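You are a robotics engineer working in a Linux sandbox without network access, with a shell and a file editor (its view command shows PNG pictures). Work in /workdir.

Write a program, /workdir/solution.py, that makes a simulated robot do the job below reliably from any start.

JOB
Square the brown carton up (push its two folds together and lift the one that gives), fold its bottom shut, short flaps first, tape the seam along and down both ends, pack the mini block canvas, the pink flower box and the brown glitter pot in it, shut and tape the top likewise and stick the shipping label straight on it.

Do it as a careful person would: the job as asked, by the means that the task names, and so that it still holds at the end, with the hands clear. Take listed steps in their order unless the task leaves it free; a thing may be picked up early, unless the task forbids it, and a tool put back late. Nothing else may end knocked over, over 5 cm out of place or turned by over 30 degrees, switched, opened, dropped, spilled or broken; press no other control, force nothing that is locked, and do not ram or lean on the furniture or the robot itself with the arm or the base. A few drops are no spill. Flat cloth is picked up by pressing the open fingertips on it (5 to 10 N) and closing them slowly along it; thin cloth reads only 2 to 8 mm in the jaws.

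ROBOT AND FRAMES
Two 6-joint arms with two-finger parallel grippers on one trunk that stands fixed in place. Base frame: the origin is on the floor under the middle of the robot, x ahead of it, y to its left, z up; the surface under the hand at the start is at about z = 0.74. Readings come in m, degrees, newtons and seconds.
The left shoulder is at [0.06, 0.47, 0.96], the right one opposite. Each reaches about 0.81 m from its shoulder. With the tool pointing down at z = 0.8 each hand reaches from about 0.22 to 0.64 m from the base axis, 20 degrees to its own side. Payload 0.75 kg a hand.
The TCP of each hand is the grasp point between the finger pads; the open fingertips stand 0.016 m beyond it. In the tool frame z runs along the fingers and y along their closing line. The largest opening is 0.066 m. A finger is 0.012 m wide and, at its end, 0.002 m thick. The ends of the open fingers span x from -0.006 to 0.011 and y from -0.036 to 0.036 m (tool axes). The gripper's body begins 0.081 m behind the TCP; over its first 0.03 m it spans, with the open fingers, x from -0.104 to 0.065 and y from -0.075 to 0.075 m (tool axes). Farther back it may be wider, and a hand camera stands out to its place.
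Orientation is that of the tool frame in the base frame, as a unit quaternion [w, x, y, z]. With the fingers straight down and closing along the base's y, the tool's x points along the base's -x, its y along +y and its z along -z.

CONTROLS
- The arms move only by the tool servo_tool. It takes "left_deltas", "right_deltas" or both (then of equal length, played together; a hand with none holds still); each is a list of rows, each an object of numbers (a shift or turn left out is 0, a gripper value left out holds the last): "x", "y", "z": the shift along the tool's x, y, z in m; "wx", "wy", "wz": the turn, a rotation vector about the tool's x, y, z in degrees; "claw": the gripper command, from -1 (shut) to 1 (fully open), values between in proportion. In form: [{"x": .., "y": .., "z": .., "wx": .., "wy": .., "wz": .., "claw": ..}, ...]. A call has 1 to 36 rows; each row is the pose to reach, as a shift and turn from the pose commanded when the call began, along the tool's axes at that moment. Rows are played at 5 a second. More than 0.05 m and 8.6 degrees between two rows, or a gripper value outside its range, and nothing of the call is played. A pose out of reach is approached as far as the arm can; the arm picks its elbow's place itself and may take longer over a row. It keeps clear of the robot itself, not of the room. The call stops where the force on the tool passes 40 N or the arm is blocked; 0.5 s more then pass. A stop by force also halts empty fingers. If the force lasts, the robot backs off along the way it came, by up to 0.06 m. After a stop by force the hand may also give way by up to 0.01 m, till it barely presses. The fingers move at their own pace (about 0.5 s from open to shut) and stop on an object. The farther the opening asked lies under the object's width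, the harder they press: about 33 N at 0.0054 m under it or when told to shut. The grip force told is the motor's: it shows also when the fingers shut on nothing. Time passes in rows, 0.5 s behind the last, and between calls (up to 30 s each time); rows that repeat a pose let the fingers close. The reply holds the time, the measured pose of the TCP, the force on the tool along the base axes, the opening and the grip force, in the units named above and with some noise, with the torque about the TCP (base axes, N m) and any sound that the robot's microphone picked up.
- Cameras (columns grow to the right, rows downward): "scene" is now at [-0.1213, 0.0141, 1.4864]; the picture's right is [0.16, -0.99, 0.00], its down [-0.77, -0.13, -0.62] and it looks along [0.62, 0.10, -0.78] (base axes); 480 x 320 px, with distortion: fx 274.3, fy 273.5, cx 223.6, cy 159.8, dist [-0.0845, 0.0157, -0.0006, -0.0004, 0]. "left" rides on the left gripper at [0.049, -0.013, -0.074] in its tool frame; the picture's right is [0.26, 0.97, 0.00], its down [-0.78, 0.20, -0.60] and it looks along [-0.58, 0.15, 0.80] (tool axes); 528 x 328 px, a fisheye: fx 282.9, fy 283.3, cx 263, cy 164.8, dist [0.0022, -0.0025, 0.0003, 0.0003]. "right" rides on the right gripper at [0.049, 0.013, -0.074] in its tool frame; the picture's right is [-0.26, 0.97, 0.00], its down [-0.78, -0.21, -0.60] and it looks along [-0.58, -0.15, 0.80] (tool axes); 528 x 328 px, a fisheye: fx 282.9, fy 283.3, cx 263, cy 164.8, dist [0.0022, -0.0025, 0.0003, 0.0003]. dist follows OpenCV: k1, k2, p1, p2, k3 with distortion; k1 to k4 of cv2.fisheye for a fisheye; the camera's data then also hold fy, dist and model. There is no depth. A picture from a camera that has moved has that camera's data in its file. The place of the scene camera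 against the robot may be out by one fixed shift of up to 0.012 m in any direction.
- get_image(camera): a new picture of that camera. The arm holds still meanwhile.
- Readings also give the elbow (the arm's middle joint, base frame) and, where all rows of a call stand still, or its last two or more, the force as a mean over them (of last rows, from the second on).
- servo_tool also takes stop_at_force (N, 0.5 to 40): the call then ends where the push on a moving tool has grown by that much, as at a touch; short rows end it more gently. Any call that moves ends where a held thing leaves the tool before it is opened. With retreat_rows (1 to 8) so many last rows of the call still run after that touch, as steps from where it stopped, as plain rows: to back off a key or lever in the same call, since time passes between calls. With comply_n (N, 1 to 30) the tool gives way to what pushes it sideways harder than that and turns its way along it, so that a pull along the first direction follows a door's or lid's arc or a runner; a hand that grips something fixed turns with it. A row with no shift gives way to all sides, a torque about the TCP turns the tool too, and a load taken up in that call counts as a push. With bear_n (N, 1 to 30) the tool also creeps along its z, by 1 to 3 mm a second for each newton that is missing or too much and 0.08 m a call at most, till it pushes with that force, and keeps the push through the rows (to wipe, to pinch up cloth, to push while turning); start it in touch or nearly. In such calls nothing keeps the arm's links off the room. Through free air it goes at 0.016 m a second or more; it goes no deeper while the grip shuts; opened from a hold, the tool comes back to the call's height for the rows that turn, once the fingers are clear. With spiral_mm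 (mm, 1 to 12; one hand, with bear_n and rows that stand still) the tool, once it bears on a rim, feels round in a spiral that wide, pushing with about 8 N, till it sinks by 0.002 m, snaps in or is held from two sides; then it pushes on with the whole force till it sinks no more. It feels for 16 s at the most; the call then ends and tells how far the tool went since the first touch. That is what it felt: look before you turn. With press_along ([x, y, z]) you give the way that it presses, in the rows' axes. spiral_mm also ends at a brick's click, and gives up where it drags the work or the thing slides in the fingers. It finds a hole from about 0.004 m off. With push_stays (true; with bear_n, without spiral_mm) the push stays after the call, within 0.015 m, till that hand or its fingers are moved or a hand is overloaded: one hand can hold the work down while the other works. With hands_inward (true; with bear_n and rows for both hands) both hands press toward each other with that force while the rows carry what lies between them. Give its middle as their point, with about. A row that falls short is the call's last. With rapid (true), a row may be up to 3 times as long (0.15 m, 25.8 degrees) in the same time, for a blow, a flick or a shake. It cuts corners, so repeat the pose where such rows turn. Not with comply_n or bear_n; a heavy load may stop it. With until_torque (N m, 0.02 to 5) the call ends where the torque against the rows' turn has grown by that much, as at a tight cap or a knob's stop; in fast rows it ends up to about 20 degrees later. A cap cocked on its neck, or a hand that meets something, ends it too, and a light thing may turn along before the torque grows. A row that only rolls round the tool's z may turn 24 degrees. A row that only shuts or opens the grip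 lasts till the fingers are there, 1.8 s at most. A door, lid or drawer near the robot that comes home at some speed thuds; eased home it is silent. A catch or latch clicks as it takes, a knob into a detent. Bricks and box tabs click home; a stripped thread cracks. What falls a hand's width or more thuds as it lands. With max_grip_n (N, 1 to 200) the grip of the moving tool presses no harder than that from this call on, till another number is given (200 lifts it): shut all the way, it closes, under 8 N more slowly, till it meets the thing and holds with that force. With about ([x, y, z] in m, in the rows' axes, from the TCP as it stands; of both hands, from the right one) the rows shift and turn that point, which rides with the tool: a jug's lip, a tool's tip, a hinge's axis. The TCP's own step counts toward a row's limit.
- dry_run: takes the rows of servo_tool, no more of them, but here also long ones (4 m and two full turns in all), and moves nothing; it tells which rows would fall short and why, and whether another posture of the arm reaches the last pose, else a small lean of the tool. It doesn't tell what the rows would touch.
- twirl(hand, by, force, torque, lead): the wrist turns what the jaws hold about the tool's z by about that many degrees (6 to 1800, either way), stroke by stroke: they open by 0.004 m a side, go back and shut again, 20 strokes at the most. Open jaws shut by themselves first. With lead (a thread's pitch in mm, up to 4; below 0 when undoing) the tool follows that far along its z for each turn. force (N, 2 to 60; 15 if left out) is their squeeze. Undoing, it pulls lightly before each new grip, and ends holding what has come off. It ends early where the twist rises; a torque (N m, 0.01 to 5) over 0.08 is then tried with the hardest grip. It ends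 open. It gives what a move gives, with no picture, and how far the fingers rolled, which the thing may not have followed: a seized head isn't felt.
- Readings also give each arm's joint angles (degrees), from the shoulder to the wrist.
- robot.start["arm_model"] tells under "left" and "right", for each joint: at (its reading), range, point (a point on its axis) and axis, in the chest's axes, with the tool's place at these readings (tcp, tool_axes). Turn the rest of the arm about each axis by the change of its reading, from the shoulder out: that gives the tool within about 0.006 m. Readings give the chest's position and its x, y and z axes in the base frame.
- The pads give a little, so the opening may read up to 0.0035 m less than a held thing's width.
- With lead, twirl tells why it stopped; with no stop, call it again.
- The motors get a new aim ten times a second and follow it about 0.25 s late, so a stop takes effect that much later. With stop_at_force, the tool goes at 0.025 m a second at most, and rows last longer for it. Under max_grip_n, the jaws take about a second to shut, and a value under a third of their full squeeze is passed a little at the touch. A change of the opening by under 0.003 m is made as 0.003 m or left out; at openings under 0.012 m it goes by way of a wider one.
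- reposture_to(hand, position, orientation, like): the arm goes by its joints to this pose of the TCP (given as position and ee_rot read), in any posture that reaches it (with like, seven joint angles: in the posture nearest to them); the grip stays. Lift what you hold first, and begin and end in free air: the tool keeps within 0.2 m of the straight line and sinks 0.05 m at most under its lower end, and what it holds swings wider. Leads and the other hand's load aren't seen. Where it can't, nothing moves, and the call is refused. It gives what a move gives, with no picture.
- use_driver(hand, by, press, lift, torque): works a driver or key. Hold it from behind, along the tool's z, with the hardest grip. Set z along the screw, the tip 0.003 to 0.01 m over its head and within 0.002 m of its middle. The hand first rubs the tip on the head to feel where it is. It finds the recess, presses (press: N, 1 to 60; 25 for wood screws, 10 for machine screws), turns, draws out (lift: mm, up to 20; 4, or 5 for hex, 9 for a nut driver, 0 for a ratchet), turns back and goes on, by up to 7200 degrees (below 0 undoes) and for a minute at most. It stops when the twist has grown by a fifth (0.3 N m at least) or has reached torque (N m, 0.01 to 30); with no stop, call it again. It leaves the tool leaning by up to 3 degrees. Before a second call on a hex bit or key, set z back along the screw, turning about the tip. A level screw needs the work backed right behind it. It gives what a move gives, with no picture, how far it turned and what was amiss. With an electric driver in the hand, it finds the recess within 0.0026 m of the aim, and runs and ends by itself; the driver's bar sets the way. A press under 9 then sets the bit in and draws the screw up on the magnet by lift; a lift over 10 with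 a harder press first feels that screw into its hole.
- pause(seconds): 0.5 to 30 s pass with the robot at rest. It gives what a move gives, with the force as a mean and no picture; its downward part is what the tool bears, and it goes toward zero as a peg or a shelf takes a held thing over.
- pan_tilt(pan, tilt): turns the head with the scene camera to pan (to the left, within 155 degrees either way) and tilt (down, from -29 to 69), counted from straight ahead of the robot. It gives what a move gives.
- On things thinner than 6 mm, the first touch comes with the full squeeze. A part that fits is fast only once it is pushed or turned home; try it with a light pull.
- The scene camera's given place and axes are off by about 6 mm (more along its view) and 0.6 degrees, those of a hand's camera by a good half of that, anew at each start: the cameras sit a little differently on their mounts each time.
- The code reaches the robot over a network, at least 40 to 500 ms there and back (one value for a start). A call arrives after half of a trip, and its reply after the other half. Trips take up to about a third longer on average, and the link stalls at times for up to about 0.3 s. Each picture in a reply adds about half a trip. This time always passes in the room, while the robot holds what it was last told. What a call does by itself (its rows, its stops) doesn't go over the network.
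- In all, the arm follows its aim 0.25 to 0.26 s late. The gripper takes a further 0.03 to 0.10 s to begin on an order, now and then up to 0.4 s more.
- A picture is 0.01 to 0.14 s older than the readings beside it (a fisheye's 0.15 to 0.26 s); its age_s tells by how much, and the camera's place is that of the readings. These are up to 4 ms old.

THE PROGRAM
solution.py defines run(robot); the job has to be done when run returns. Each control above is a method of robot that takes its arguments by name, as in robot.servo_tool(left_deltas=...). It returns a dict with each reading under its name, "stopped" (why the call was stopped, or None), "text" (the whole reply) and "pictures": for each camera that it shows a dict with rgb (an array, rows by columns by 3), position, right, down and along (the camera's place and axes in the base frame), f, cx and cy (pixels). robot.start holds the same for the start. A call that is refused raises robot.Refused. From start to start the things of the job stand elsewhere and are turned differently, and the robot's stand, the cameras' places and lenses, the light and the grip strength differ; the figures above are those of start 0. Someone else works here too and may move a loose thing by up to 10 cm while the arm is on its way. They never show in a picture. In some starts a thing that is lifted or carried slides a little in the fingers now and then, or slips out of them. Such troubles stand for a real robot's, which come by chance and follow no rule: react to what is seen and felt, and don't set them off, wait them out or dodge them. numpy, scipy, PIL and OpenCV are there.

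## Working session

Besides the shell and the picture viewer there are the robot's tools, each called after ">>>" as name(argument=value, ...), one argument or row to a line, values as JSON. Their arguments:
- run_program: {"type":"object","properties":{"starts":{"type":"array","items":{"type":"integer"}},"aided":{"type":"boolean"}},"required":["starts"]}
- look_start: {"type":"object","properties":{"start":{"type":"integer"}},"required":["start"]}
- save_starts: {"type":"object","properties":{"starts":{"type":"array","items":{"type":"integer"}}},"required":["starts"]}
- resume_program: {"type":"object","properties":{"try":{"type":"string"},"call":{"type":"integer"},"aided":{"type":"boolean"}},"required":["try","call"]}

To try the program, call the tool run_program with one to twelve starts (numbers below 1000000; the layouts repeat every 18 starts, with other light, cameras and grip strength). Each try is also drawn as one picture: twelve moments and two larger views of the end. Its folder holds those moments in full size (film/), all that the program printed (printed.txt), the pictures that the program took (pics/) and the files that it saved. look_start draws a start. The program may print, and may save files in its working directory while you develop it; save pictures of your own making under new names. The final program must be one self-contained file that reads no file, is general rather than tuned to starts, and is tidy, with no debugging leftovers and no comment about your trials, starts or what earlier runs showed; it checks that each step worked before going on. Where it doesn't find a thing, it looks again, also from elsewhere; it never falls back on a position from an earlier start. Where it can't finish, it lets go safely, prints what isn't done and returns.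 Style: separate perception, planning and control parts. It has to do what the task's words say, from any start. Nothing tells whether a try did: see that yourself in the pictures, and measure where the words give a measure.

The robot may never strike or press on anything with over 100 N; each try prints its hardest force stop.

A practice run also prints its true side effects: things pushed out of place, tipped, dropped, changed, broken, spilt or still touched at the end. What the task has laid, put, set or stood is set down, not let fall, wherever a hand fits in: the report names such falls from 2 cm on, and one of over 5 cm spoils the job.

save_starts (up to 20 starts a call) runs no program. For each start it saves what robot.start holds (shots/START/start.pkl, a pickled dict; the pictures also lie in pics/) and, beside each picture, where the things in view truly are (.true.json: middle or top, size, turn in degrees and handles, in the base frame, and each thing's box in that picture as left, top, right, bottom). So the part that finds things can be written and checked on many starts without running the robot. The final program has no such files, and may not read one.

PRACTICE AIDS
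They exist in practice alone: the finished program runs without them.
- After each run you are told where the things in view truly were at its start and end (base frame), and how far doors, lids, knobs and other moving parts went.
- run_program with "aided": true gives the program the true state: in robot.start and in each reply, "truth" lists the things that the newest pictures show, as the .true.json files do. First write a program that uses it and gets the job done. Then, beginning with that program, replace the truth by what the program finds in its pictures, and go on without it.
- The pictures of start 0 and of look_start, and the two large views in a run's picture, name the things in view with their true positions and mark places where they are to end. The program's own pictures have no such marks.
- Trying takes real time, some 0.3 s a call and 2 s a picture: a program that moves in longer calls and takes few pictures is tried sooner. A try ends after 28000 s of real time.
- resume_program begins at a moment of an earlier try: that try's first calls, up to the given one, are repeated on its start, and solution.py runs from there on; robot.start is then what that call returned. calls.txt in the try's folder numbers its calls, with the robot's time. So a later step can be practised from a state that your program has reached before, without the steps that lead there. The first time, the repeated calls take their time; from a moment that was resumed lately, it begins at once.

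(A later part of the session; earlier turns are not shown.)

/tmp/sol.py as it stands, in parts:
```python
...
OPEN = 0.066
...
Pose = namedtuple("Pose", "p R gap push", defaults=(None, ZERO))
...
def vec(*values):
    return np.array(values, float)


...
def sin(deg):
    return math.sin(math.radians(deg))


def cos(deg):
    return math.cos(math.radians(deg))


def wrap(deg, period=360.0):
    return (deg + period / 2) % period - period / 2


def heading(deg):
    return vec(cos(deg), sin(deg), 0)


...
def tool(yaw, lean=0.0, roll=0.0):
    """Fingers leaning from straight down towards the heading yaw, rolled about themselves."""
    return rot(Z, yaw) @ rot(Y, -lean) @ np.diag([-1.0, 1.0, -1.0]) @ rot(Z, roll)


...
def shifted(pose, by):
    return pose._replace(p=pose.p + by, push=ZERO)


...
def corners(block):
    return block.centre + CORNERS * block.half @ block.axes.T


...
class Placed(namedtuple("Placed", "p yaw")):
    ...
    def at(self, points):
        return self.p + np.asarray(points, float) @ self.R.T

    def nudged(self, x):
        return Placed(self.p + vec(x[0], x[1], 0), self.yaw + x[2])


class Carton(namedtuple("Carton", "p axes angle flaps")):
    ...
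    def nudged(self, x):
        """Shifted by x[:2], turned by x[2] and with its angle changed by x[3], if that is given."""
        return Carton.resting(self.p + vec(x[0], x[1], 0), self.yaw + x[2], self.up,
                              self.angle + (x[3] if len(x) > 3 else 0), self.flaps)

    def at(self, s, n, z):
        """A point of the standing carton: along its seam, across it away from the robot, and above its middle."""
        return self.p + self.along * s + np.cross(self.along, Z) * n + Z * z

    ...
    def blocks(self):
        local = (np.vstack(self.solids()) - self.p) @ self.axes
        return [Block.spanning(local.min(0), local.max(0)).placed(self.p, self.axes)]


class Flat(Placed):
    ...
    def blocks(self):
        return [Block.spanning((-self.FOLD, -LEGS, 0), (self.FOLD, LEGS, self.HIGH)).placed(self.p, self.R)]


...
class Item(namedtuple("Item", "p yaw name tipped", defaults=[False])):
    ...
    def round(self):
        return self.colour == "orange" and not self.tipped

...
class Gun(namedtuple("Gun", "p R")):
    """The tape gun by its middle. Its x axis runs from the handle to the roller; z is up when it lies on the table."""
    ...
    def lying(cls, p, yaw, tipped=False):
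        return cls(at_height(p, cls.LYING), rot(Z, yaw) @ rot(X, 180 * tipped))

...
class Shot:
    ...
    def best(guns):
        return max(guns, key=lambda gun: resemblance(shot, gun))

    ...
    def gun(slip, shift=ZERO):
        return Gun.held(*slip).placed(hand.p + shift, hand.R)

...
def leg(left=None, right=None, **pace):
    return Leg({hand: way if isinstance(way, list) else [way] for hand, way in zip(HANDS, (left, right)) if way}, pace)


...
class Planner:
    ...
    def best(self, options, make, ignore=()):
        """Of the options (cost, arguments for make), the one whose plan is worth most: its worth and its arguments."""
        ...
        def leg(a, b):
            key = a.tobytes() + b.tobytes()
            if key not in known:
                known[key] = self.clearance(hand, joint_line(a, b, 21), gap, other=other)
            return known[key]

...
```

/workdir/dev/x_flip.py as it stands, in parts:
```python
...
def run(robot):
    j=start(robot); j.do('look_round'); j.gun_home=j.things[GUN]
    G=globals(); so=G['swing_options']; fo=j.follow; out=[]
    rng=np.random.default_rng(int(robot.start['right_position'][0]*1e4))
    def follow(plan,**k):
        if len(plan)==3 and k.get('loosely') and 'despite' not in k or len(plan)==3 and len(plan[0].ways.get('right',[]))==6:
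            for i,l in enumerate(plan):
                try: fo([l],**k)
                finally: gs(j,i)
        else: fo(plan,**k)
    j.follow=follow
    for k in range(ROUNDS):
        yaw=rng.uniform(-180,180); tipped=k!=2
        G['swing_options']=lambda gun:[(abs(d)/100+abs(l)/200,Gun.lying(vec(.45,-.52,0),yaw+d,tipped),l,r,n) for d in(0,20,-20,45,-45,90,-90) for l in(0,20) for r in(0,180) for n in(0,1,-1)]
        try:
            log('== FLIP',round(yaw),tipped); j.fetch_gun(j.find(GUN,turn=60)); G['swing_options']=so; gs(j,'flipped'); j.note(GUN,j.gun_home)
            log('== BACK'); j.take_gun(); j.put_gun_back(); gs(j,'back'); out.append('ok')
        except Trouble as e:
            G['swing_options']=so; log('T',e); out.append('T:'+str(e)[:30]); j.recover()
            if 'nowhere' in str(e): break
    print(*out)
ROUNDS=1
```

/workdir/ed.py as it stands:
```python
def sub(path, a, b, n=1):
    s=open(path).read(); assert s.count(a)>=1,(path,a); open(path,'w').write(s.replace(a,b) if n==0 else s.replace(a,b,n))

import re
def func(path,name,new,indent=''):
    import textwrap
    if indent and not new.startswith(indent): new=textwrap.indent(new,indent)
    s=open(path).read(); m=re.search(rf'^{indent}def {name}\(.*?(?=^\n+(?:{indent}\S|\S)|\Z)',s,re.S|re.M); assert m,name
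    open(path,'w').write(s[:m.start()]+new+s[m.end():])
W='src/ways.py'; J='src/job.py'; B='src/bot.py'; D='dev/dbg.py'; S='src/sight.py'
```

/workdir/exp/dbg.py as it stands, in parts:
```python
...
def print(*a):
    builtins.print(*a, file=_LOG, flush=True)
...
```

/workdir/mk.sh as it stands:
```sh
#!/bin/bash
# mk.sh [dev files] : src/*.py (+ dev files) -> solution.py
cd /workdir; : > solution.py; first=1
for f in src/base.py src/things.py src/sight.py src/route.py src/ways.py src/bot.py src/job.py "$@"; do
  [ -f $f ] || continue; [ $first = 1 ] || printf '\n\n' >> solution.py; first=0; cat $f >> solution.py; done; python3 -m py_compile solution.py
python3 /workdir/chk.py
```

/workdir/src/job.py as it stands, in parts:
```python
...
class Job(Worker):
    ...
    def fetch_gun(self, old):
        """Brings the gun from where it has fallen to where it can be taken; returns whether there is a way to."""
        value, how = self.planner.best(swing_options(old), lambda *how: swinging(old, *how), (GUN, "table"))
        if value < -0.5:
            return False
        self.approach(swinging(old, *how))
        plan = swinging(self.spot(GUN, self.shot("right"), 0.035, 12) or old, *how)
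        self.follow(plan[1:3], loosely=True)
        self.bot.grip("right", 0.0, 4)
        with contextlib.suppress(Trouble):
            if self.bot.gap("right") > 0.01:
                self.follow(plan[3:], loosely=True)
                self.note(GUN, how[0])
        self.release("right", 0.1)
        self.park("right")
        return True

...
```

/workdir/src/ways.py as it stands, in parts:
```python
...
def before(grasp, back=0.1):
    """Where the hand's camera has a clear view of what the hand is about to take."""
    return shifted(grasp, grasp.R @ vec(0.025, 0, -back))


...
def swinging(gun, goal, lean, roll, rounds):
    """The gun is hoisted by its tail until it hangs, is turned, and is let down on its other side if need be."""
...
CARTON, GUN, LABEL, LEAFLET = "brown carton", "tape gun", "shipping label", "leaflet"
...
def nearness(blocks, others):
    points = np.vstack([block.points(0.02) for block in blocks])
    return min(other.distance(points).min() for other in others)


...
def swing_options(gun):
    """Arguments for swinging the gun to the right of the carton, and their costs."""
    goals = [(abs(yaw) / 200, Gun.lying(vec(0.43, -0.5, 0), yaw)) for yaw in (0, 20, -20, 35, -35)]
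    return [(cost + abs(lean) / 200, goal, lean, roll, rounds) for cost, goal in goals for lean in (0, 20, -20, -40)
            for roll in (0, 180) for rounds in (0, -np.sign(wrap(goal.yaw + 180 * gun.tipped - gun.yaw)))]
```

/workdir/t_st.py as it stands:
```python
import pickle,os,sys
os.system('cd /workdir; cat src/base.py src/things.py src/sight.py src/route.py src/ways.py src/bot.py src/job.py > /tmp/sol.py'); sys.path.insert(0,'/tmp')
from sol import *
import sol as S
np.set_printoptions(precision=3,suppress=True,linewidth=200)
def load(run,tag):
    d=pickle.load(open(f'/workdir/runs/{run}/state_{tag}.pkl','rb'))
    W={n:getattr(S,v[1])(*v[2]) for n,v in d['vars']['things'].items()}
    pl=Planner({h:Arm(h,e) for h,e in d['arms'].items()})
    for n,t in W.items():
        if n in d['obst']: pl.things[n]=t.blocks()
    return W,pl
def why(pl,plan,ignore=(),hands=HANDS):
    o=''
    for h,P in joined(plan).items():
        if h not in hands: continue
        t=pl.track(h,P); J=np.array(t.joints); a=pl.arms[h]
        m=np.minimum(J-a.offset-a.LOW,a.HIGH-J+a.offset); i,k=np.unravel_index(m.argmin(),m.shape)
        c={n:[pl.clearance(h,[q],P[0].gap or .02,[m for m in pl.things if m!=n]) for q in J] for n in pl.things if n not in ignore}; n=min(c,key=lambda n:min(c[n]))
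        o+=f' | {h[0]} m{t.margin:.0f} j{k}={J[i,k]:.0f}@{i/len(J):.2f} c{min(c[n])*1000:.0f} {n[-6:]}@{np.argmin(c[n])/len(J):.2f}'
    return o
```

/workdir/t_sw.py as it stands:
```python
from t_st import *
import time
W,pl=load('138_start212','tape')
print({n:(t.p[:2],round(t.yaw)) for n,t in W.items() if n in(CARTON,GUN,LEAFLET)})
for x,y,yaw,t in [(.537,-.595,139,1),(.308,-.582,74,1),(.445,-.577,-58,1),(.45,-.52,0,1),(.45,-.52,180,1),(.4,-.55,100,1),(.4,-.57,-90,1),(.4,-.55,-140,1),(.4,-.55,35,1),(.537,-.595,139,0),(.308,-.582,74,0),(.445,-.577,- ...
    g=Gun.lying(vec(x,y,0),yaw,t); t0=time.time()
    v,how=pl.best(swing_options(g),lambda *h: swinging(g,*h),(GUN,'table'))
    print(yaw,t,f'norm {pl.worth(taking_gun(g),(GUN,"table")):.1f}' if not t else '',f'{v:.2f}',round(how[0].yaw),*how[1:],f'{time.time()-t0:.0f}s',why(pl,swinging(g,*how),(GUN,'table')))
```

>>> run_program(
  starts=[3,12],
  aided=true,
)

```text
start 3: the program ran to its end; ended at 235 s after 106 calls; force stops 1, the hardest at 40 N; side effects: none; picture: runs/144_start3/film.png
truly, at the start (base frame, m): brown carton middle [0.385, -0.14, 0.742], turned -90.0 degrees; mini block canvas middle [0.3, 0.05, 0.757], turned -87.0 degrees; brown carton inside top [0.335, -0.14, 0.823], turned -90.0 degrees; pink flower box middle [0.321, 0.221, 0.757], turned 178.0 degrees; brown glitter pot middle [0.404, 0.107, 0.76], turned -8.0 degrees; shipping label middle [0.495, 0.125, 0.815], turned -90.0 degrees; label feeder middle [0.521, 0.125, 0.777], turned -90.0 degrees; brown carton left bottom flap middle [0.293, -0.11, 0.748], turned to 0.0 degrees (shut 90.0, open 0.0); brown carton front bottom flap middle [0.289, -0.14, 0.742], turned to 0.0 degrees (shut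 90.0, open 0.0); brown carton left wall middle [0.385, -0.11, 0.748], turned to 2.0 degrees (shut 90.0, open 0.0); brown carton back bottom flap middle [0.289, -0.3, 0.751], turned to 0.0 degrees (shut 90.0, open 0.0); brown carton back wall middle [0.385, -0.3, 0.751], turned to 178.0 degrees (shut 90.0, open 0.0); brown carton left top flap middle [0.477, -0.11, 0.748], turned to 0.0 degrees (shut 90.0, open 0.0); brown carton front top flap middle [0.481, -0.14, 0.742], turned to 0.0 degrees (shut 90.0, open 0.0); brown carton back top flap middle [0.481, -0.3, 0.751], turned to 0.0 degrees (shut 90.0, open 0.0)
truly, at the end (base frame, m): brown carton middle [0.385, -0.14, 0.742], turned -90.0 degrees; mini block canvas middle [0.3, 0.05, 0.757], turned -87.0 degrees; brown carton inside top [0.335, -0.14, 0.823], turned -90.0 degrees; pink flower box middle [0.321, 0.221, 0.757], turned 178.0 degrees; brown glitter pot middle [0.404, 0.107, 0.76], turned -8.0 degrees; shipping label middle [0.495, 0.125, 0.815], turned -90.0 degrees; red tape gun middle [0.418, -0.559, 0.769], turned 7.0 degrees; brown carton right bottom flap middle [0.293, -0.33, 0.745], turned to -0.0 degrees (shut 90.0, open 0.0); brown carton right wall middle [0.385, -0.33, 0.745], turned to 2.0 degrees (shut 90.0, open 0.0); brown carton back bottom flap middle [0.289, -0.3, 0.751], turned to 0.0 degrees (shut 90.0, open 0.0); brown carton back wall middle [0.385, -0.3, 0.751], turned to 178.0 degrees (shut 90.0, open 0.0); brown carton right top flap middle [0.477, -0.33, 0.745], turned to -0.0 degrees (shut 90.0, open 0.0); label feeder middle [0.521, 0.125, 0.777], turned -90.0 degrees; brown carton back top flap middle [0.481, -0.3, 0.751], turned to 0.0 degrees (shut 90.0, open 0.0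)
truly, parts that move: brown carton left bottom flap turns from 90 (shut) to 0 (open) degrees: 0 at the start, 0 to 0 on the way, 0 at the end; brown carton front bottom flap turns from 90 (shut) to 0 (open) degrees: 0 at the start, 0 to 0 on the way, 0 at the end; brown carton left wall turns from 90 (shut) to 0 (open) degrees: 2 at the start, 2 to 2 on the way, 2 at the end; brown carton back bottom flap turns from 90 (shut) to 0 (open) degrees: 0 at the start, 0 to 0 on the way, 0 at the end; brown carton back wall turns from 90 (shut) to 0 (open) degrees: 178 at the start, 178 to 178 on the way, 178 at the end; brown carton left top flap turns from 90 (shut) to 0 (open) degrees: 0 at the start, 0 to 0 on the way, 0 at the end; brown carton front top flap turns from 90 (shut) to 0 (open) degrees: 0 at the start, 0 to 0 on the way, 0 at the end; brown carton back top flap turns from 90 (shut) to 0 (open) degrees: 0 at the start, 0 to 0 on the way, 0 at the end
ok

start 12: the program ran to its end; ended at 105 s after 69 calls; force stops 0; side effects: none; picture: runs/144_start12/film.png
truly, at the start (base frame, m): mini block canvas middle [0.37, -0.049, 0.757], turned 175.0 degrees; brown carton inside top [0.493, -0.187, 0.823], turned -101.0 degrees; pink flower box middle [0.458, 0.131, 0.757], turned -13.0 degrees; brown glitter pot middle [0.517, -0.002, 0.76], turned -61.0 degrees; shipping label middle [0.627, 0.058, 0.815], turned -76.0 degrees; brown carton back bottom flap middle [0.416, -0.334, 0.751], turned to 0.0 degrees (shut 90.0, open 0.0); brown carton back wall middle [0.51, -0.353, 0.751], turned to 178.0 degrees (shut 90.0, open 0.0); brown carton front bottom flap middle [0.447, -0.178, 0.742], turned to 0.0 degrees (shut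 90.0, open 0.0); brown carton left bottom flap middle [0.457, -0.149, 0.748], turned to 0.0 degrees (shut 90.0, open 0.0); brown carton left wall middle [0.547, -0.167, 0.748], turned to 2.0 degrees (shut 90.0, open 0.0); brown carton back top flap middle [0.605, -0.372, 0.751], turned to 0.0 degrees (shut 90.0, open 0.0); label feeder middle [0.653, 0.064, 0.777], turned -76.0 degrees; red tape gun middle [0.524, -0.553, 0.769], turned 24.0 degrees; brown carton front top flap middle [0.636, -0.215, 0.742], turned to 0.0 degrees (shut 90.0, open 0.0); brown carton left top flap middle [0.638, -0.185, 0.748], turned to 0.0 degrees (shut 90.0, open 0.0)
truly, at the end (base frame, m): brown carton middle [0.541, -0.196, 0.742], turned -101.0 degrees; mini block canvas middle [0.37, -0.049, 0.757], turned 175.0 degrees; brown carton inside top [0.493, -0.187, 0.823], turned -101.0 degrees; pink flower box middle [0.458, 0.131, 0.757], turned -13.0 degrees; brown glitter pot middle [0.517, -0.002, 0.76], turned -61.0 degrees; shipping label middle [0.627, 0.058, 0.815], turned -76.0 degrees; brown carton right bottom flap middle [0.414, -0.365, 0.745], turned to -0.0 degrees (shut 90.0, open 0.0); brown carton back bottom flap middle [0.416, -0.334, 0.751], turned to 0.0 degrees (shut 90.0, open 0.0); red tape gun middle [0.523, -0.548, 0.769], turned 20.0 degrees; brown carton right wall middle [0.505, -0.383, 0.745], turned to 2.0 degrees (shut 90.0, open 0.0); brown carton back wall middle [0.51, -0.353, 0.751], turned to 178.0 degrees (shut 90.0, open 0.0); brown carton back top flap middle [0.605, -0.372, 0.751], turned to 0.0 degrees (shut 90.0, open 0.0); brown carton front bottom flap middle [0.447, -0.178, 0.742], turned to 0.0 degrees (shut 90.0, open 0.0)
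truly, parts that move: brown carton back bottom flap turns from 90 (shut) to 0 (open) degrees: 0 at the start, 0 to 0 on the way, 0 at the end; brown carton back wall turns from 90 (shut) to 0 (open) degrees: 178 at the start, 178 to 178 on the way, 178 at the end; brown carton front bottom flap turns from 90 (shut) to 0 (open) degrees: 0 at the start, 0 to 0 on the way, 0 at the end; brown carton left bottom flap turns from 90 (shut) to 0 (open) degrees: 0 at the start, 0 to 0 on the way, 0 at the end; brown carton left wall turns from 90 (shut) to 0 (open) degrees: 2 at the start, 2 to 2 on the way, 2 at the end; brown carton back top flap turns from 90 (shut) to 0 (open) degrees: 0 at the start, 0 to 0 on the way, 0 at the end; brown carton front top flap turns from 90 (shut) to 0 (open) degrees: 0 at the start, 0 to 0 on the way, 0 at the end; brown carton left top flap turns from 90 (shut) to 0 (open) degrees: 0 at the start, 0 to 0 on the way, 0 at the end
ok
```

```bash
cd /workdir && for r in 144_start3 144_start12; do sed -n '/== FLIP/,$p' runs/$r/log.txt | cut -c1-190; done
```

```text
== FLIP 145 True
   see n=53 pe gun [ 0.412 -0.562] 9 s0.72 err[-2. -1.  0.] -1
   see n=55 pe gun* [ 0.415 -0.563] 10 s0.79 err[ 1. -2.  0.] 0
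  GS 0 n=60 c [ 0.535 -0.539  0.914] yaw 10 d [ 0.242  0.221 -0.945] tcp [ 0.495 -0.567  1.04 ] dist 135 gap 0.0217 [-16.   3. -10.] 
  GS 1 n=62 c [ 0.268 -0.397  0.914] yaw 148 d [-0.148  0.306 -0.94 ] tcp [ 0.288 -0.431  1.042] dist 134 gap 0.0217 [11.  0. -2.] 
  GS 2 n=65 c [ 0.444 -0.514  0.767] yaw 146 d [-0.711  0.7    0.063] tcp [ 0.539 -0.604  0.781] dist 132 gap 0.0217 [ 3. -2. 20.] 
  GS flipped n=69 c [ 0.442 -0.518  0.768] yaw 146 d [-0.71   0.7    0.073] tcp [ 0.32  -0.498  1.018] dist 279 gap 0.0661 [ 7. -2.  4.] 
== BACK
   TIPPED
   see n=70 pe gun [ 0.442 -0.522] 147 s0.45 err[-0. -4.  1.] 1
   see n=72 pe gun* [ 0.438 -0.519] 145 s0.38 err[-4.  1.  1.] -1
  GS 0 n=77 c [ 0.329 -0.444  0.934] yaw 147 d [-0.211  0.359 -0.909] tcp [ 0.36  -0.488  1.044] dist 122 gap 0.0217 [11. -0. -2.] 
  GS 1 n=79 c [ 0.631 -0.496  0.921] yaw 0 d [ 0.199  0.178 -0.964] tcp [ 0.61  -0.518  1.039] dist 122 gap 0.0217 [-13.   1.  -6.] 
   !! call 81 STOP stopped in row 17 (right hand): the force on the tool passed its limit at 40 N (the readings are from after th
  GS 2 n=82 c [ 0.414 -0.497  0.773] yaw 0 d [0.978 0.179 0.105] tcp [ 0.311 -0.517  0.774] dist 105 gap 0.0217 [0. 1. 2.] 
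   see n=86 pe gun [ 0.411 -0.498] -0 s0.63 err[-1. -1.  0.] -1
   !! call 87 STOP short
   see n=89 pe gun* [ 0.416 -0.5  ] -0 s0.70 err[ 4. -3.  0.] -1
   gun slip [-4.  0.  1.] 0 true lean 1 [-1.  2. -3.]
   gun slip [-3.  1.  2.] 0 true lean 1 [-1.  2. -3.]
   see n=105 pe gun [ 0.416 -0.56 ] 6 s0.72 err[-2. -1.  0.] -1
  GS back n=106 c [ 0.418 -0.559  0.769] yaw 7 d [0.956 0.294 0.   ] tcp [ 0.322 -0.498  1.017] dist 272 gap 0.0528 [ 0. -0. -7.] 
== FLIP 21 True
   see n=48 pe gun [ 0.526 -0.55 ] 24 s0.70 err[2. 3. 0.] -0
  GS flipped n=49 c [ 0.524 -0.553  0.769] yaw 24 d [0.822 0.569 0.   ] tcp [ 0.324 -0.502  1.021] dist 325 gap 0.066 [ 5. -1. -0.] 
== BACK
   see n=50 pe gun [ 0.525 -0.55 ] 24 s0.70 err[1. 3. 0.] -0
   see n=52 pe gun* [ 0.53  -0.549] 24 s0.72 err[6. 4. 0.] 0
   gun slip [-4.  0.  1.] 0 true lean 2 [-8. -1. -2.]
   gun slip [-4.  0.  1.] 0 true lean 1 [-8. -1. -2.]
   see n=68 pe gun [ 0.524 -0.545] 19 s0.67 err[1. 3. 0.] -1
  GS back n=69 c [ 0.523 -0.548  0.769] yaw 20 d [0.863 0.505 0.   ] tcp [ 0.319 -0.499  1.02 ] dist 327 gap 0.0528 [ 5. -1.  1.] 
```

```bash
cd /workdir && cat > e6.py <<'E'
from ed import *
func(W,'swinging','''def swinging(gun, goal, lean, roll, rounds):
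    """The gun is hoisted by its tail until it hangs, and turned. With its nose trailing it comes down on either side."""
    tail, end, ahead = gun.at(Gun.TAIL), goal.at(Gun.TAIL), heading(goal.yaw)
    grasp, high = Pose(tail - Z * 0.005, tool(gun.yaw, lean, roll), OPEN), Z * (Gun.LENGTH + 0.005)
    hoist = [Pose(tail + heading(gun.yaw) * 0.2 * (1 - cos(a)) + high * sin(a), tool(gun.yaw, lean * cos(a), roll))
             for a in range(15, 91, 15)]
    over = 180 * (gun.tipped != goal.tipped)
    turn, middle = wrap(goal.yaw + over - gun.yaw) + 360 * rounds, end + ahead * 0.12 + high
    swing = [Pose(hoist[-1].p * (1 - u) + middle * u, tool(gun.yaw + turn * u, 0, roll)) for u in (0.25, 0.5, 0.75, 1)]
    swing.append(Pose(end + ahead * 0.31 + high, tool(goal.yaw, 35, roll + over)))
    down = [Pose(end + ahead * 0.29 * (1 - cos(a)) + Z * (0.01 + 0.245 * sin(a)), tool(goal.yaw, 35 * sin(a), roll + over))
            for a in range(60, -1, -10)]
    return [leg(right=before(grasp, 0.12)), leg(right=shifted(grasp, Z * 0.045), hold=1), leg(right=grasp, step=0.012, hold=2),
            leg(right=hoist, step=0.015), leg(right=swing, step=0.015, hold=3), leg(right=down, step=0.012, hold=2)]
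''')
E
python3 e6.py; cat > t_sw2.py <<'E'
from t_st import *
W,pl=load('144_start12','end'); g0=W[GUN]
print({n:(t.p[:2],round(t.yaw)) for n,t in W.items() if n in(CARTON,GUN,LEAFLET)},corners(W[LEAFLET].blocks()[0]).min(0),corners(W[LEAFLET].blocks()[0]).max(0))
g=Gun.lying(g0.p,g0.yaw,True)
v,how=pl.best(swing_options(g),lambda *h: swinging(g,*h),(GUN,'table')); print(v,round(how[0].yaw),how[1:],why(pl,swinging(g,*how),(GUN,'table')))
o=[(abs(d)/100+abs(l)/200,Gun.lying(vec(.45,-.52,0),21+d,1),l,r,n) for d in(0,20,-20,45,-45,90,-90) for l in(0,20) for r in(0,180) for n in(0,1,-1)]
v,how=pl.best(o,lambda *h: swinging(g0,*h),(GUN,'table')); print(v,round(how[0].yaw),how[1:],why(pl,swinging(g0,*how),(GUN,'table')))
import glob
print(sorted({(round(W[LEAFLET].p[0],2),round(corners(W[LEAFLET].blocks()[0])[:,1].min(),2)) for f in glob.glob('runs/1[34]*/state_square.pkl') for W in [load(f.split('/')[1],'square')[0]]}).__repr__().replace('np.float64',''))
E
python3 t_sw2.py
```

```text
{'brown carton': (array([ 0.52 , -0.278]), 79), 'tape gun': (array([ 0.526, -0.55 ]), 24), 'leaflet': (array([ 0.727, -0.249]), -1)} [ 0.723 -0.462  0.706] [ 0.921 -0.039  1.005]
-3.732639700684949 0 [0, 0, np.float64(-1.0)]  | r m-9 j5=173@0.69 c44 atform@0.99
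-10.74369829592223 21 [0, 0, -1]  | r m-30 j4=139@0.27 c46 atform@0.99
[((0.58), (-0.42)), ((0.6), (-0.33)), ((0.62), (-0.46)), ((0.62), (-0.44)), ((0.62), (-0.42)), ((0.62), (-0.28)), ((0.63), (-0.35)), ((0.63), (-0.34)), ((0.64), (-0.4)), ((0.66), (-0.39)), ((0.66), (-0.38)), ((0.66), (-0.29)), ((0.67), (-0.41)), ((0.68), (-0.4)), ((0.71), (-0.47)), ((0.73), (-0.46))]
```

```bash
cd /workdir && cat > t_sw2.py <<'E'
from t_st import *
W,pl=load('144_start12','end'); g0=W[GUN]
g=Gun.lying(g0.p,g0.yaw,True)
for c,*how in swing_options(g):
    if how[1]==0 and how[2]==0: print(round(how[0].yaw),int(how[3]),why(pl,swinging(g,*how),(GUN,'table')))
E
python3 t_sw2.py
```

```text
0 0  | r m-12 j4=-119@0.29 c44 atform@0.99
0 -1  | r m-9 j5=173@0.69 c44 atform@0.99
20 0  | r m-12 j4=-119@0.28 c44 atform@0.99
20 -1  | r m-9 j4=119@0.27 c44 atform@0.99
-20 0  | r m-9 j4=119@0.31 c25 carton@0.99
-20 -1  | r m-33 j5=207@0.91 c25 carton@0.99
35 0  | r m-9 j4=119@0.28 c54 atform@0.99
35 1  | r m-12 j4=-119@0.27 c54 atform@0.99
-35 0  | r m-9 j4=119@0.31 c13 carton@0.99
-35 -1  | r m-61 j5=235@0.91 c13 carton@0.99
```

```bash
cd /workdir && cat > e7.py <<'E'
from ed import *
func(W,'swinging','''def swinging(gun, goal, lean, roll, rounds):
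    """The gun is hoisted by its tail until it hangs, and turned. With its nose trailing it comes down on either side."""
    tail, end, ahead = gun.at(Gun.TAIL), goal.at(Gun.TAIL), heading(goal.yaw)
    grasp, high = Pose(tail - Z * 0.005, tool(gun.yaw, lean, roll), OPEN), Z * (Gun.LENGTH + 0.005)
    over = 180 * (gun.tipped != goal.tipped)
    turn, middle = wrap(goal.yaw + over - gun.yaw) + 360 * rounds, end + ahead * 0.12 + high
    forward = heading(gun.yaw) * np.clip((middle - tail) @ heading(gun.yaw), 0, 0.2)
    hoist = [Pose(tail + forward * (1 - cos(a)) + high * sin(a), tool(gun.yaw, lean * cos(a), roll)) for a in range(15, 91, 15)]
    swing = [Pose(hoist[-1].p * (1 - u) + middle * u, tool(gun.yaw + turn * u, 0, roll)) for u in (0.25, 0.5, 0.75, 1)]
    swing.append(Pose(end + ahead * 0.31 + high, tool(goal.yaw, 35, roll + over)))
    down = [Pose(end + ahead * 0.29 * (1 - cos(a)) + Z * (0.01 + 0.245 * sin(a)), tool(goal.yaw, 35 * sin(a), roll + over))
            for a in range(60, -1, -10)]
    return [leg(right=before(grasp, 0.12)), leg(right=shifted(grasp, Z * 0.045), hold=1), leg(right=grasp, step=0.012, hold=2),
            leg(right=hoist, step=0.015), leg(right=swing, step=0.015, hold=3), leg(right=down, step=0.012, hold=2)]
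''')
func(W,'swing_options','''def swing_options(planner, gun):
    """Arguments for swinging the gun to the right of the carton, and their costs; it has to pass all things there."""
    goals = [Gun.lying(vec(0.43, y, 0), yaw) for y, yaw in ((-0.5, 0), (-0.535, 0), (-0.52, 20), (-0.55, 15), (-0.49, -25))]
    others, options = planner.blocks((GUN, "table")), []
    for k, goal in enumerate(goals):
        cramped = max(0.0, 0.02 - nearness(goal.blocks() + goal.nudged(heading(goal.yaw) * 0.11).blocks(), others))
        long_way = -np.sign(wrap(goal.yaw + 180 * gun.tipped - gun.yaw))
        options += [(k / 30 + 30 * cramped + abs(lean) / 200, goal, lean, roll, rounds)
                    for lean in (0, 20, -20, -40) for roll in (0, 180) for rounds in (0, long_way)]
    return options
''')
sub(J,'swing_options(old)','swing_options(self.planner, old)')
sub('dev/x_flip.py',"lambda gun:","lambda pl,gun:")
sub('dev/x_flip.py',"ROUNDS=1","ROUNDS=4")
sub('dev/x_flip.py',"for d in(0,20,-20,45,-45,90,-90)","for d in(0,20,-20,45,-45,90,-90) if not -150<wrap(yaw+d)<-30")
sub('t_sw.py','swing_options(g)','swing_options(pl,g)')
sub('t_sw.py','(.45,-.52,0,1),','(.45,-.52,0,1),(.526,-.55,24,1),')
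E
python3 e7.py; python3 t_sw.py | cut -c1-90; ./mk.sh dev/dbg.py dev/x_flip.py
```

```text
{'brown carton': (array([ 0.383, -0.208]), 116), 'tape gun': (array([ 0.472, -0.483]), 17)
139 1  1.00 0 -20 180 0 0s  | r m19 j1=51@0.10 c53 atform@0.99
74 1  -0.08 0 -40 180 0 2s  | r m15 j5=158@0.10 c-1 atform@0.10
-58 1  1.00 20 0 0 0 0s  | r m22 j5=151@0.62 c35 carton@0.00
0 1  1.00 20 0 0 0 0s  | r m22 j5=151@0.65 c44 atform@0.99
24 1  1.00 0 0 180 0 0s  | r m31 j5=143@0.26 c53 atform@0.99
180 1  1.00 0 0 180 0 0s  | r m24 j1=46@0.10 c53 atform@0.99
100 1  1.00 0 0 180 0 0s  | r m35 j2=143@0.95 c53 atform@0.99
-90 1  1.00 20 0 0 0 0s  | r m22 j5=151@0.58 c31 carton@0.00
-140 1  1.00 0 0 180 0 0s  | r m34 j1=36@0.10 c53 atform@0.99
35 1  1.00 0 0 180 0 0s  | r m34 j5=139@0.29 c29 atform@0.07
139 0 norm -62.2 1.00 0 -20 0 0 0s  | r m16 j1=54@0.07 c53 atform@0.99
74 0 norm 1.0 1.00 0 0 0 0 0s  | r m35 j2=143@0.95 c17 atform@0.08
-58 0 norm 1.0 1.00 0 0 0 0 0s  | r m35 j2=143@0.95 c53 atform@0.99
180 0 norm -17.3 1.00 20 0 180 0 0s  | r m22 j5=151@0.66 c44 atform@0.99
100 0 norm 1.0 1.00 0 0 0 0 0s  | r m35 j2=143@0.95 c53 atform@0.99
```

>>> run_program(
  starts=[12,9,232,224,6],
  aided=true,
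)

```text
start 12: the program ran to its end; ended at 487 s after 256 calls; force stops 0; side effects: none; picture: runs/145_start12/film.png
truly, at the start (base frame, m): mini block canvas middle [0.37, -0.049, 0.757], turned 175.0 degrees; brown carton inside top [0.493, -0.187, 0.823], turned -101.0 degrees; pink flower box middle [0.458, 0.131, 0.757], turned -13.0 degrees; brown glitter pot middle [0.517, -0.002, 0.76], turned -61.0 degrees; shipping label middle [0.627, 0.058, 0.815], turned -76.0 degrees; brown carton back bottom flap middle [0.416, -0.334, 0.751], turned to 0.0 degrees (shut 90.0, open 0.0); brown carton back wall middle [0.51, -0.353, 0.751], turned to 178.0 degrees (shut 90.0, open 0.0); brown carton front bottom flap middle [0.447, -0.178, 0.742], turned to 0.0 degrees (shut 90.0, open 0.0); brown carton left bottom flap middle [0.457, -0.149, 0.748], turned to 0.0 degrees (shut 90.0, open 0.0); brown carton left wall middle [0.547, -0.167, 0.748], turned to 2.0 degrees (shut 90.0, open 0.0); brown carton back top flap middle [0.605, -0.372, 0.751], turned to 0.0 degrees (shut 90.0, open 0.0); label feeder middle [0.653, 0.064, 0.777], turned -76.0 degrees; red tape gun middle [0.524, -0.553, 0.769], turned 24.0 degrees; brown carton front top flap middle [0.636, -0.215, 0.742], turned to 0.0 degrees (shut 90.0, open 0.0); brown carton left top flap middle [0.638, -0.185, 0.748], turned to 0.0 degrees (shut 90.0, open 0.0)
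truly, at the end (base frame, m): brown carton middle [0.545, -0.193, 0.742], turned -102.0 degrees; mini block canvas middle [0.37, -0.049, 0.757], turned 175.0 degrees; brown carton inside top [0.497, -0.183, 0.823], turned -102.0 degrees; pink flower box middle [0.458, 0.131, 0.757], turned -13.0 degrees; brown glitter pot middle [0.517, -0.002, 0.76], turned -61.0 degrees; shipping label middle [0.627, 0.058, 0.815], turned -76.0 degrees; brown carton right bottom flap middle [0.416, -0.361, 0.745], turned to 0.1 degrees (shut 90.0, open 0.0); brown carton back bottom flap middle [0.419, -0.33, 0.751], turned to 0.3 degrees (shut 90.0, open 0.0); red tape gun middle [0.523, -0.552, 0.769], turned 23.0 degrees; brown carton right wall middle [0.507, -0.38, 0.745], turned to 2.0 degrees (shut 90.0, open 0.0); brown carton back wall middle [0.513, -0.35, 0.751], turned to 178.0 degrees (shut 90.0, open 0.0); brown carton back top flap middle [0.607, -0.369, 0.751], turned to 0.4 degrees (shut 90.0, open 0.0)
truly, parts that move: brown carton back bottom flap turns from 90 (shut) to 0 (open) degrees: 0 at the start, 0 to 0.3 on the way, 0.3 at the end; brown carton back wall turns from 90 (shut) to 0 (open) degrees: 178 at the start, 178 to 178 on the way, 178 at the end; brown carton front bottom flap turns from 90 (shut) to 0 (open) degrees: 0 at the start, 0 to 0 on the way, 0 at the end; brown carton left bottom flap turns from 90 (shut) to 0 (open) degrees: 0 at the start, 0 to 0 on the way, 0 at the end; brown carton left wall turns from 90 (shut) to 0 (open) degrees: 2 at the start, 2 to 2 on the way, 2 at the end; brown carton back top flap turns from 90 (shut) to 0 (open) degrees: 0 at the start, 0 to 0.4 on the way, 0.4 at the end; brown carton front top flap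 turns from 90 (shut) to 0 (open) degrees: 0 at the start, 0 to 0 on the way, -0 at the end; brown carton left top flap turns from 90 (shut) to 0 (open) degrees: 0 at the start, 0 to 0 on the way, 0 at the end
ok ok ok ok

start 9: the program ran to its end; ended at 475 s after 244 calls; force stops 0; side effects: none; picture: runs/145_start9/film.png
truly, at the start (base frame, m): brown carton middle [0.435, -0.09, 0.742], turned -90.0 degrees; mini block canvas middle [0.35, 0.1, 0.757], turned -87.0 degrees; brown carton inside top [0.385, -0.09, 0.823], turned -90.0 degrees; pink flower box middle [0.408, 0.21, 0.757], turned -159.0 degrees; brown glitter pot middle [0.517, 0.065, 0.76], turned 143.0 degrees; shipping label middle [0.545, 0.175, 0.815], turned -90.0 degrees; label feeder middle [0.571, 0.175, 0.777], turned -90.0 degrees; brown carton left bottom flap middle [0.343, -0.06, 0.748], turned to 0.0 degrees (shut 90.0, open 0.0); brown carton back bottom flap middle [0.339, -0.25, 0.751], turned to 0.0 degrees (shut 90.0, open 0.0); brown carton front bottom flap middle [0.339, -0.09, 0.742], turned to 0.0 degrees (shut 90.0, open 0.0); brown carton left wall middle [0.435, -0.06, 0.748], turned to 2.0 degrees (shut 90.0, open 0.0); brown carton back wall middle [0.435, -0.25, 0.751], turned to 178.0 degrees (shut 90.0, open 0.0); brown carton left top flap middle [0.527, -0.06, 0.748], turned to 0.0 degrees (shut 90.0, open 0.0); brown carton front top flap middle [0.531, -0.09, 0.742], turned to 0.0 degrees (shut 90.0, open 0.0); brown carton back top flap middle [0.531, -0.25, 0.751], turned to 0.0 degrees (shut 90.0, open 0.0)
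truly, at the end (base frame, m): brown carton middle [0.45, -0.089, 0.742], turned -106.0 degrees; mini block canvas middle [0.35, 0.1, 0.757], turned -87.0 degrees; brown carton inside top [0.402, -0.076, 0.823], turned -106.0 degrees; pink flower box middle [0.408, 0.21, 0.757], turned -159.0 degrees; brown glitter pot middle [0.517, 0.065, 0.76], turned 143.0 degrees; shipping label middle [0.545, 0.175, 0.815], turned -90.0 degrees; red tape gun middle [0.464, -0.505, 0.769], turned 4.0 degrees; brown carton right wall middle [0.398, -0.273, 0.745], turned to 2.0 degrees (shut 90.0, open 0.0); brown carton right bottom flap middle [0.309, -0.248, 0.745], turned to -0.0 degrees (shut 90.0, open 0.0); label feeder middle [0.571, 0.175, 0.777], turned -90.0 degrees; brown carton back wall middle [0.407, -0.243, 0.751], turned to 178.0 degrees (shut 90.0, open 0.0); brown carton right top flap middle [0.487, -0.297, 0.745], turned to -0.0 degrees (shut 90.0, open 0.0); brown carton back bottom flap middle [0.314, -0.217, 0.751], turned to 0.0 degrees (shut 90.0, open 0.0); brown carton back top flap middle [0.499, -0.269, 0.751], turned to 0.1 degrees (shut 90.0, open 0.0); brown carton left bottom flap middle [0.369, -0.036, 0.748], turned to 0.0 degrees (shut 90.0, open 0.0); brown carton front bottom flap middle [0.357, -0.063, 0.742], turned to 0.0 degrees (shut 90.0, open 0.0)
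truly, parts that move: brown carton left bottom flap turns from 90 (shut) to 0 (open) degrees: 0 at the start, 0 to 0 on the way, 0 at the end; brown carton back bottom flap turns from 90 (shut) to 0 (open) degrees: 0 at the start, 0 to 0 on the way, 0 at the end; brown carton front bottom flap turns from 90 (shut) to 0 (open) degrees: 0 at the start, 0 to 0 on the way, 0 at the end; brown carton left wall turns from 90 (shut) to 0 (open) degrees: 2 at the start, 2 to 2 on the way, 2 at the end; brown carton back wall turns from 90 (shut) to 0 (open) degrees: 178 at the start, 178 to 178 on the way, 178 at the end; brown carton left top flap turns from 90 (shut) to 0 (open) degrees: 0 at the start, 0 to 0 on the way, 0 at the end; brown carton front top flap turns from 90 (shut) to 0 (open) degrees: 0 at the start, 0 to 0 on the way, 0 at the end; brown carton back top flap turns from 90 (shut) to 0 (open) degrees: 0 at the start, 0 to 0.1 on the way, 0.1 at the end
trouble: the right hand does not get to [ 0.26 -0.52  0.84]
T:the right hand does not get to ok ok ok

start 232: the program ran to its end; ended at 539 s after 271 calls; force stops 0; side effects: none; picture: runs/145_start232/film.png
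truly, at the start (base frame, m): brown carton middle [0.363, -0.181, 0.742], turned -79.0 degrees; mini block canvas middle [0.36, 0.059, 0.757], turned 124.0 degrees; brown carton inside top [0.315, -0.19, 0.823], turned -79.0 degrees; pink flower box middle [0.332, 0.204, 0.757], turned 126.0 degrees; brown glitter pot middle [0.481, 0.001, 0.76], turned 33.0 degrees; shipping label middle [0.555, 0.129, 0.815], turned -73.0 degrees; brown carton left wall middle [0.358, -0.151, 0.748], turned to 2.0 degrees (shut 90.0, open 0.0); brown carton left bottom flap middle [0.267, -0.169, 0.748], turned to 0.0 degrees (shut 90.0, open 0.0); brown carton front bottom flap middle [0.269, -0.199, 0.742], turned to 0.0 degrees (shut 90.0, open 0.0); brown carton back wall middle [0.394, -0.338, 0.751], turned to 178.0 degrees (shut 90.0, open 0.0); brown carton left top flap middle [0.449, -0.133, 0.748], turned to 0.0 degrees (shut 90.0, open 0.0); brown carton front top flap middle [0.458, -0.162, 0.742], turned to 0.0 degrees (shut 90.0, open 0.0); brown carton back bottom flap middle [0.299, -0.356, 0.751], turned to 0.0 degrees (shut 90.0, open 0.0); brown carton back top flap middle [0.488, -0.319, 0.751], turned to 0.0 degrees (shut 90.0, open 0.0); red tape gun middle [0.418, -0.522, 0.769], turned 24.0 degrees; carton leaflet middle [0.713, -0.241, 0.873], turned -93.0 degrees
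truly, at the end (base frame, m): brown carton middle [0.388, -0.18, 0.746], turned -110.0 degrees; mini block canvas middle [0.36, 0.059, 0.757], turned 124.0 degrees; brown carton inside top [0.34, -0.165, 0.827], turned -110.0 degrees; pink flower box middle [0.332, 0.204, 0.757], turned 126.0 degrees; brown glitter pot middle [0.481, 0.001, 0.76], turned 33.0 degrees; shipping label middle [0.555, 0.129, 0.815], turned -73.0 degrees; red tape gun middle [0.414, -0.518, 0.77], turned 18.0 degrees; brown carton right wall middle [0.324, -0.359, 0.742], turned to 2.0 degrees (shut 90.0, open 0.0); brown carton right top flap middle [0.411, -0.39, 0.742], turned to -0.0 degrees (shut 90.0, open 0.0); brown carton back wall middle [0.334, -0.33, 0.749], turned to 178.0 degrees (shut 90.0, open 0.0); brown carton back top flap middle [0.424, -0.363, 0.749], turned to 0.4 degrees (shut 90.0, open 0.0); brown carton right bottom flap middle [0.237, -0.327, 0.742], turned to 0.0 degrees (shut 90.0, open 0.0); brown carton back bottom flap middle [0.243, -0.298, 0.749], turned to 0.0 degrees (shut 90.0, open 0.0); label feeder middle [0.579, 0.136, 0.777], turned -73.0 degrees; brown carton front top flap middle [0.479, -0.212, 0.746], turned to 0.0 degrees (shut 90.0, open 0.0); brown carton left wall middle [0.398, -0.151, 0.753], turned to 2.0 degrees (shut 90.0, open 0.0)
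truly, parts that move: brown carton left wall turns from 90 (shut) to 0 (open) degrees: 2 at the start, 2 to 2 on the way, 2 at the end; brown carton left bottom flap turns from 90 (shut) to 0 (open) degrees: 0 at the start, 0 to 0.1 on the way, 0.1 at the end; brown carton front bottom flap turns from 90 (shut) to 0 (open) degrees: 0 at the start, 0 to 0 on the way, -0 at the end; brown carton back wall turns from 90 (shut) to 0 (open) degrees: 178 at the start, 178 to 178 on the way, 178 at the end; brown carton left top flap turns from 90 (shut) to 0 (open) degrees: 0 at the start, 0 to 0.1 on the way, 0.1 at the end; brown carton front top flap turns from 90 (shut) to 0 (open) degrees: 0 at the start, 0 to 0 on the way, 0 at the end; brown carton back bottom flap turns from 90 (shut) to 0 (open) degrees: 0 at the start, 0 to 0 on the way, 0 at the end; brown carton back top flap turns from 90 (shut) to 0 (open) degrees: 0 at the start, 0 to 0.5 on the way, 0.4 at the end
ok ok ok ok

start 224: the program ran to its end; ended at 523 s after 259 calls; force stops 0; side effects: none; picture: runs/145_start224/film.png
truly, at the start (base frame, m): brown carton middle [0.398, -0.131, 0.742], turned -56.0 degrees; mini block canvas middle [0.378, 0.075, 0.757], turned 105.0 degrees; brown carton inside top [0.357, -0.159, 0.823], turned -56.0 degrees; pink flower box middle [0.366, 0.199, 0.757], turned 122.0 degrees; brown glitter pot middle [0.486, 0.058, 0.76], turned -24.0 degrees; shipping label middle [0.595, 0.144, 0.815], turned -64.0 degrees; brown carton left bottom flap middle [0.305, -0.158, 0.748], turned to 0.0 degrees (shut 90.0, open 0.0); brown carton left wall middle [0.382, -0.106, 0.748], turned to 2.0 degrees (shut 90.0, open 0.0); brown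 carton front bottom flap middle [0.318, -0.185, 0.742], turned to 0.0 degrees (shut 90.0, open 0.0); brown carton left top flap middle [0.458, -0.055, 0.748], turned to 0.0 degrees (shut 90.0, open 0.0); brown carton front top flap middle [0.478, -0.078, 0.742], turned to 0.0 degrees (shut 90.0, open 0.0); brown carton back bottom flap middle [0.407, -0.318, 0.751], turned to 0.0 degrees (shut 90.0, open 0.0); brown carton back wall middle [0.487, -0.264, 0.751], turned to 178.0 degrees (shut 90.0, open 0.0); label feeder middle [0.618, 0.155, 0.777], turned -64.0 degrees; brown carton back top flap middle [0.567, -0.211, 0.751], turned to 0.0 degrees (shut 90.0, open 0.0)
truly, at the end (base frame, m): brown carton middle [0.398, -0.131, 0.742], turned -56.0 degrees; mini block canvas middle [0.378, 0.075, 0.757], turned 105.0 degrees; brown carton inside top [0.357, -0.159, 0.823], turned -56.0 degrees; pink flower box middle [0.366, 0.199, 0.757], turned 122.0 degrees; brown glitter pot middle [0.486, 0.058, 0.76], turned -24.0 degrees; shipping label middle [0.595, 0.144, 0.815], turned -64.0 degrees; red tape gun middle [0.476, -0.493, 0.769], turned 6.0 degrees; brown carton back bottom flap middle [0.407, -0.318, 0.751], turned to 0.4 degrees (shut 90.0, open 0.0); brown carton back wall middle [0.487, -0.264, 0.751], turned to 178.0 degrees (shut 90.0, open 0.0); brown carton front bottom flap middle [0.318, -0.185, 0.742], turned to -0.0 degrees (shut 90.0, open 0.0); label feeder middle [0.618, 0.155, 0.777], turned -64.0 degrees; brown carton left bottom flap middle [0.305, -0.158, 0.748], turned to 0.0 degrees (shut 90.0, open 0.0)
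truly, parts that move: brown carton left bottom flap turns from 90 (shut) to 0 (open) degrees: 0 at the start, 0 to 0 on the way, 0 at the end; brown carton left wall turns from 90 (shut) to 0 (open) degrees: 2 at the start, 2 to 2 on the way, 2 at the end; brown carton front bottom flap turns from 90 (shut) to 0 (open) degrees: 0 at the start, 0 to 0 on the way, -0 at the end; brown carton left top flap turns from 90 (shut) to 0 (open) degrees: 0 at the start, 0 to 0 on the way, 0 at the end; brown carton front top flap turns from 90 (shut) to 0 (open) degrees: 0 at the start, 0 to 0 on the way, -0 at the end; brown carton back bottom flap turns from 90 (shut) to 0 (open) degrees: 0 at the start, 0 to 0.4 on the way, 0.4 at the end; brown carton back wall turns from 90 (shut) to 0 (open) degrees: 178 at the start, 178 to 178 on the way, 178 at the end; brown carton back top flap turns from 90 (shut) to 0 (open) degrees: 0 at the start, 0 to 0 on the way, 0 at the end
ok ok ok ok

start 6: the program ran to its end; ended at 353 s after 179 calls; force stops 4, the hardest at 80 N; side effects: none; picture: runs/145_start6/film.png
truly, at the start (base frame, m): brown carton middle [0.375, -0.004, 0.742], turned -90.0 degrees; mini block canvas middle [0.35, 0.185, 0.757], turned 127.0 degrees; brown carton inside top [0.326, -0.004, 0.823], turned -90.0 degrees; pink flower box middle [0.322, 0.303, 0.757], turned -160.0 degrees; brown glitter pot middle [0.572, 0.075, 0.76], turned 75.0 degrees; shipping label middle [0.581, 0.219, 0.815], turned -87.0 degrees; brown carton left wall middle [0.375, 0.026, 0.748], turned to 2.0 degrees (shut 90.0, open 0.0); brown carton front bottom flap middle [0.279, -0.004, 0.742], turned to 0.0 degrees (shut 90.0, open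 0.0); brown carton left bottom flap middle [0.283, 0.026, 0.748], turned to 0.0 degrees (shut 90.0, open 0.0); brown carton back wall middle [0.377, -0.164, 0.751], turned to 178.0 degrees (shut 90.0, open 0.0); brown carton back bottom flap middle [0.28, -0.164, 0.751], turned to 0.0 degrees (shut 90.0, open 0.0); label feeder middle [0.607, 0.22, 0.777], turned -87.0 degrees; brown carton left top flap middle [0.468, 0.027, 0.748], turned to 0.0 degrees (shut 90.0, open 0.0); brown carton front top flap middle [0.472, -0.003, 0.742], turned to 0.0 degrees (shut 90.0, open 0.0); brown carton back top flap middle [0.473, -0.163, 0.751], turned to 0.0 degrees (shut 90.0, open 0.0); red tape gun middle [0.472, -0.401, 0.769], turned 4.0 degrees
truly, at the end (base frame, m): brown carton middle [0.375, -0.004, 0.742], turned -90.0 degrees; mini block canvas middle [0.35, 0.185, 0.757], turned 127.0 degrees; brown carton inside top [0.326, -0.004, 0.823], turned -90.0 degrees; pink flower box middle [0.322, 0.303, 0.757], turned -160.0 degrees; brown glitter pot middle [0.572, 0.075, 0.76], turned 75.0 degrees; shipping label middle [0.581, 0.219, 0.815], turned -87.0 degrees; red tape gun middle [0.348, -0.463, 0.767], turned -61.0 degrees; brown carton left bottom flap middle [0.283, 0.026, 0.748], turned to 0.0 degrees (shut 90.0, open 0.0); brown carton left wall middle [0.375, 0.026, 0.748], turned to 2.0 degrees (shut 90.0, open 0.0); label feeder middle [0.607, 0.22, 0.777], turned -87.0 degrees; brown carton front bottom flap middle [0.279, -0.004, 0.742], turned to 0.0 degrees (shut 90.0, open 0.0); brown carton left top flap middle [0.468, 0.027, 0.748], turned to 0.0 degrees (shut 90.0, open 0.0); brown carton front top flap middle [0.472, -0.003, 0.742], turned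 to 0.0 degrees (shut 90.0, open 0.0); brown carton right bottom flap middle [0.284, -0.194, 0.745], turned to -0.0 degrees (shut 90.0, open 0.0); brown carton right wall middle [0.377, -0.194, 0.745], turned to 2.0 degrees (shut 90.0, open 0.0)
truly, parts that move: brown carton left wall turns from 90 (shut) to 0 (open) degrees: 2 at the start, 2 to 2 on the way, 2 at the end; brown carton front bottom flap turns from 90 (shut) to 0 (open) degrees: 0 at the start, 0 to 0 on the way, 0 at the end; brown carton left bottom flap turns from 90 (shut) to 0 (open) degrees: 0 at the start, 0 to 0 on the way, 0 at the end; brown carton back wall turns from 90 (shut) to 0 (open) degrees: 178 at the start, 178 to 178 on the way, 178 at the end; brown carton back bottom flap turns from 90 (shut) to 0 (open) degrees: 0 at the start, 0 to 0 on the way, 0 at the end; brown carton left top flap turns from 90 (shut) to 0 (open) degrees: 0 at the start, 0 to 0 on the way, 0 at the end; brown carton front top flap turns from 90 (shut) to 0 (open) degrees: 0 at the start, 0 to 0 on the way, 0 at the end; brown carton back top flap turns from 90 (shut) to 0 (open) degrees: 0 at the start, 0 to 0 on the way, 0 at the end
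trouble: a hand was stopped (stopped in row 3 (right hand): the force
trouble: a hand was stopped (stopped in row 3 (right hand): the force
trouble: a hand was stopped (stopped in row 4 (right hand): the force
ok T:a hand was stopped (stopped in T:a hand was stopped (stopped in T:a hand was stopped (stopped in
```

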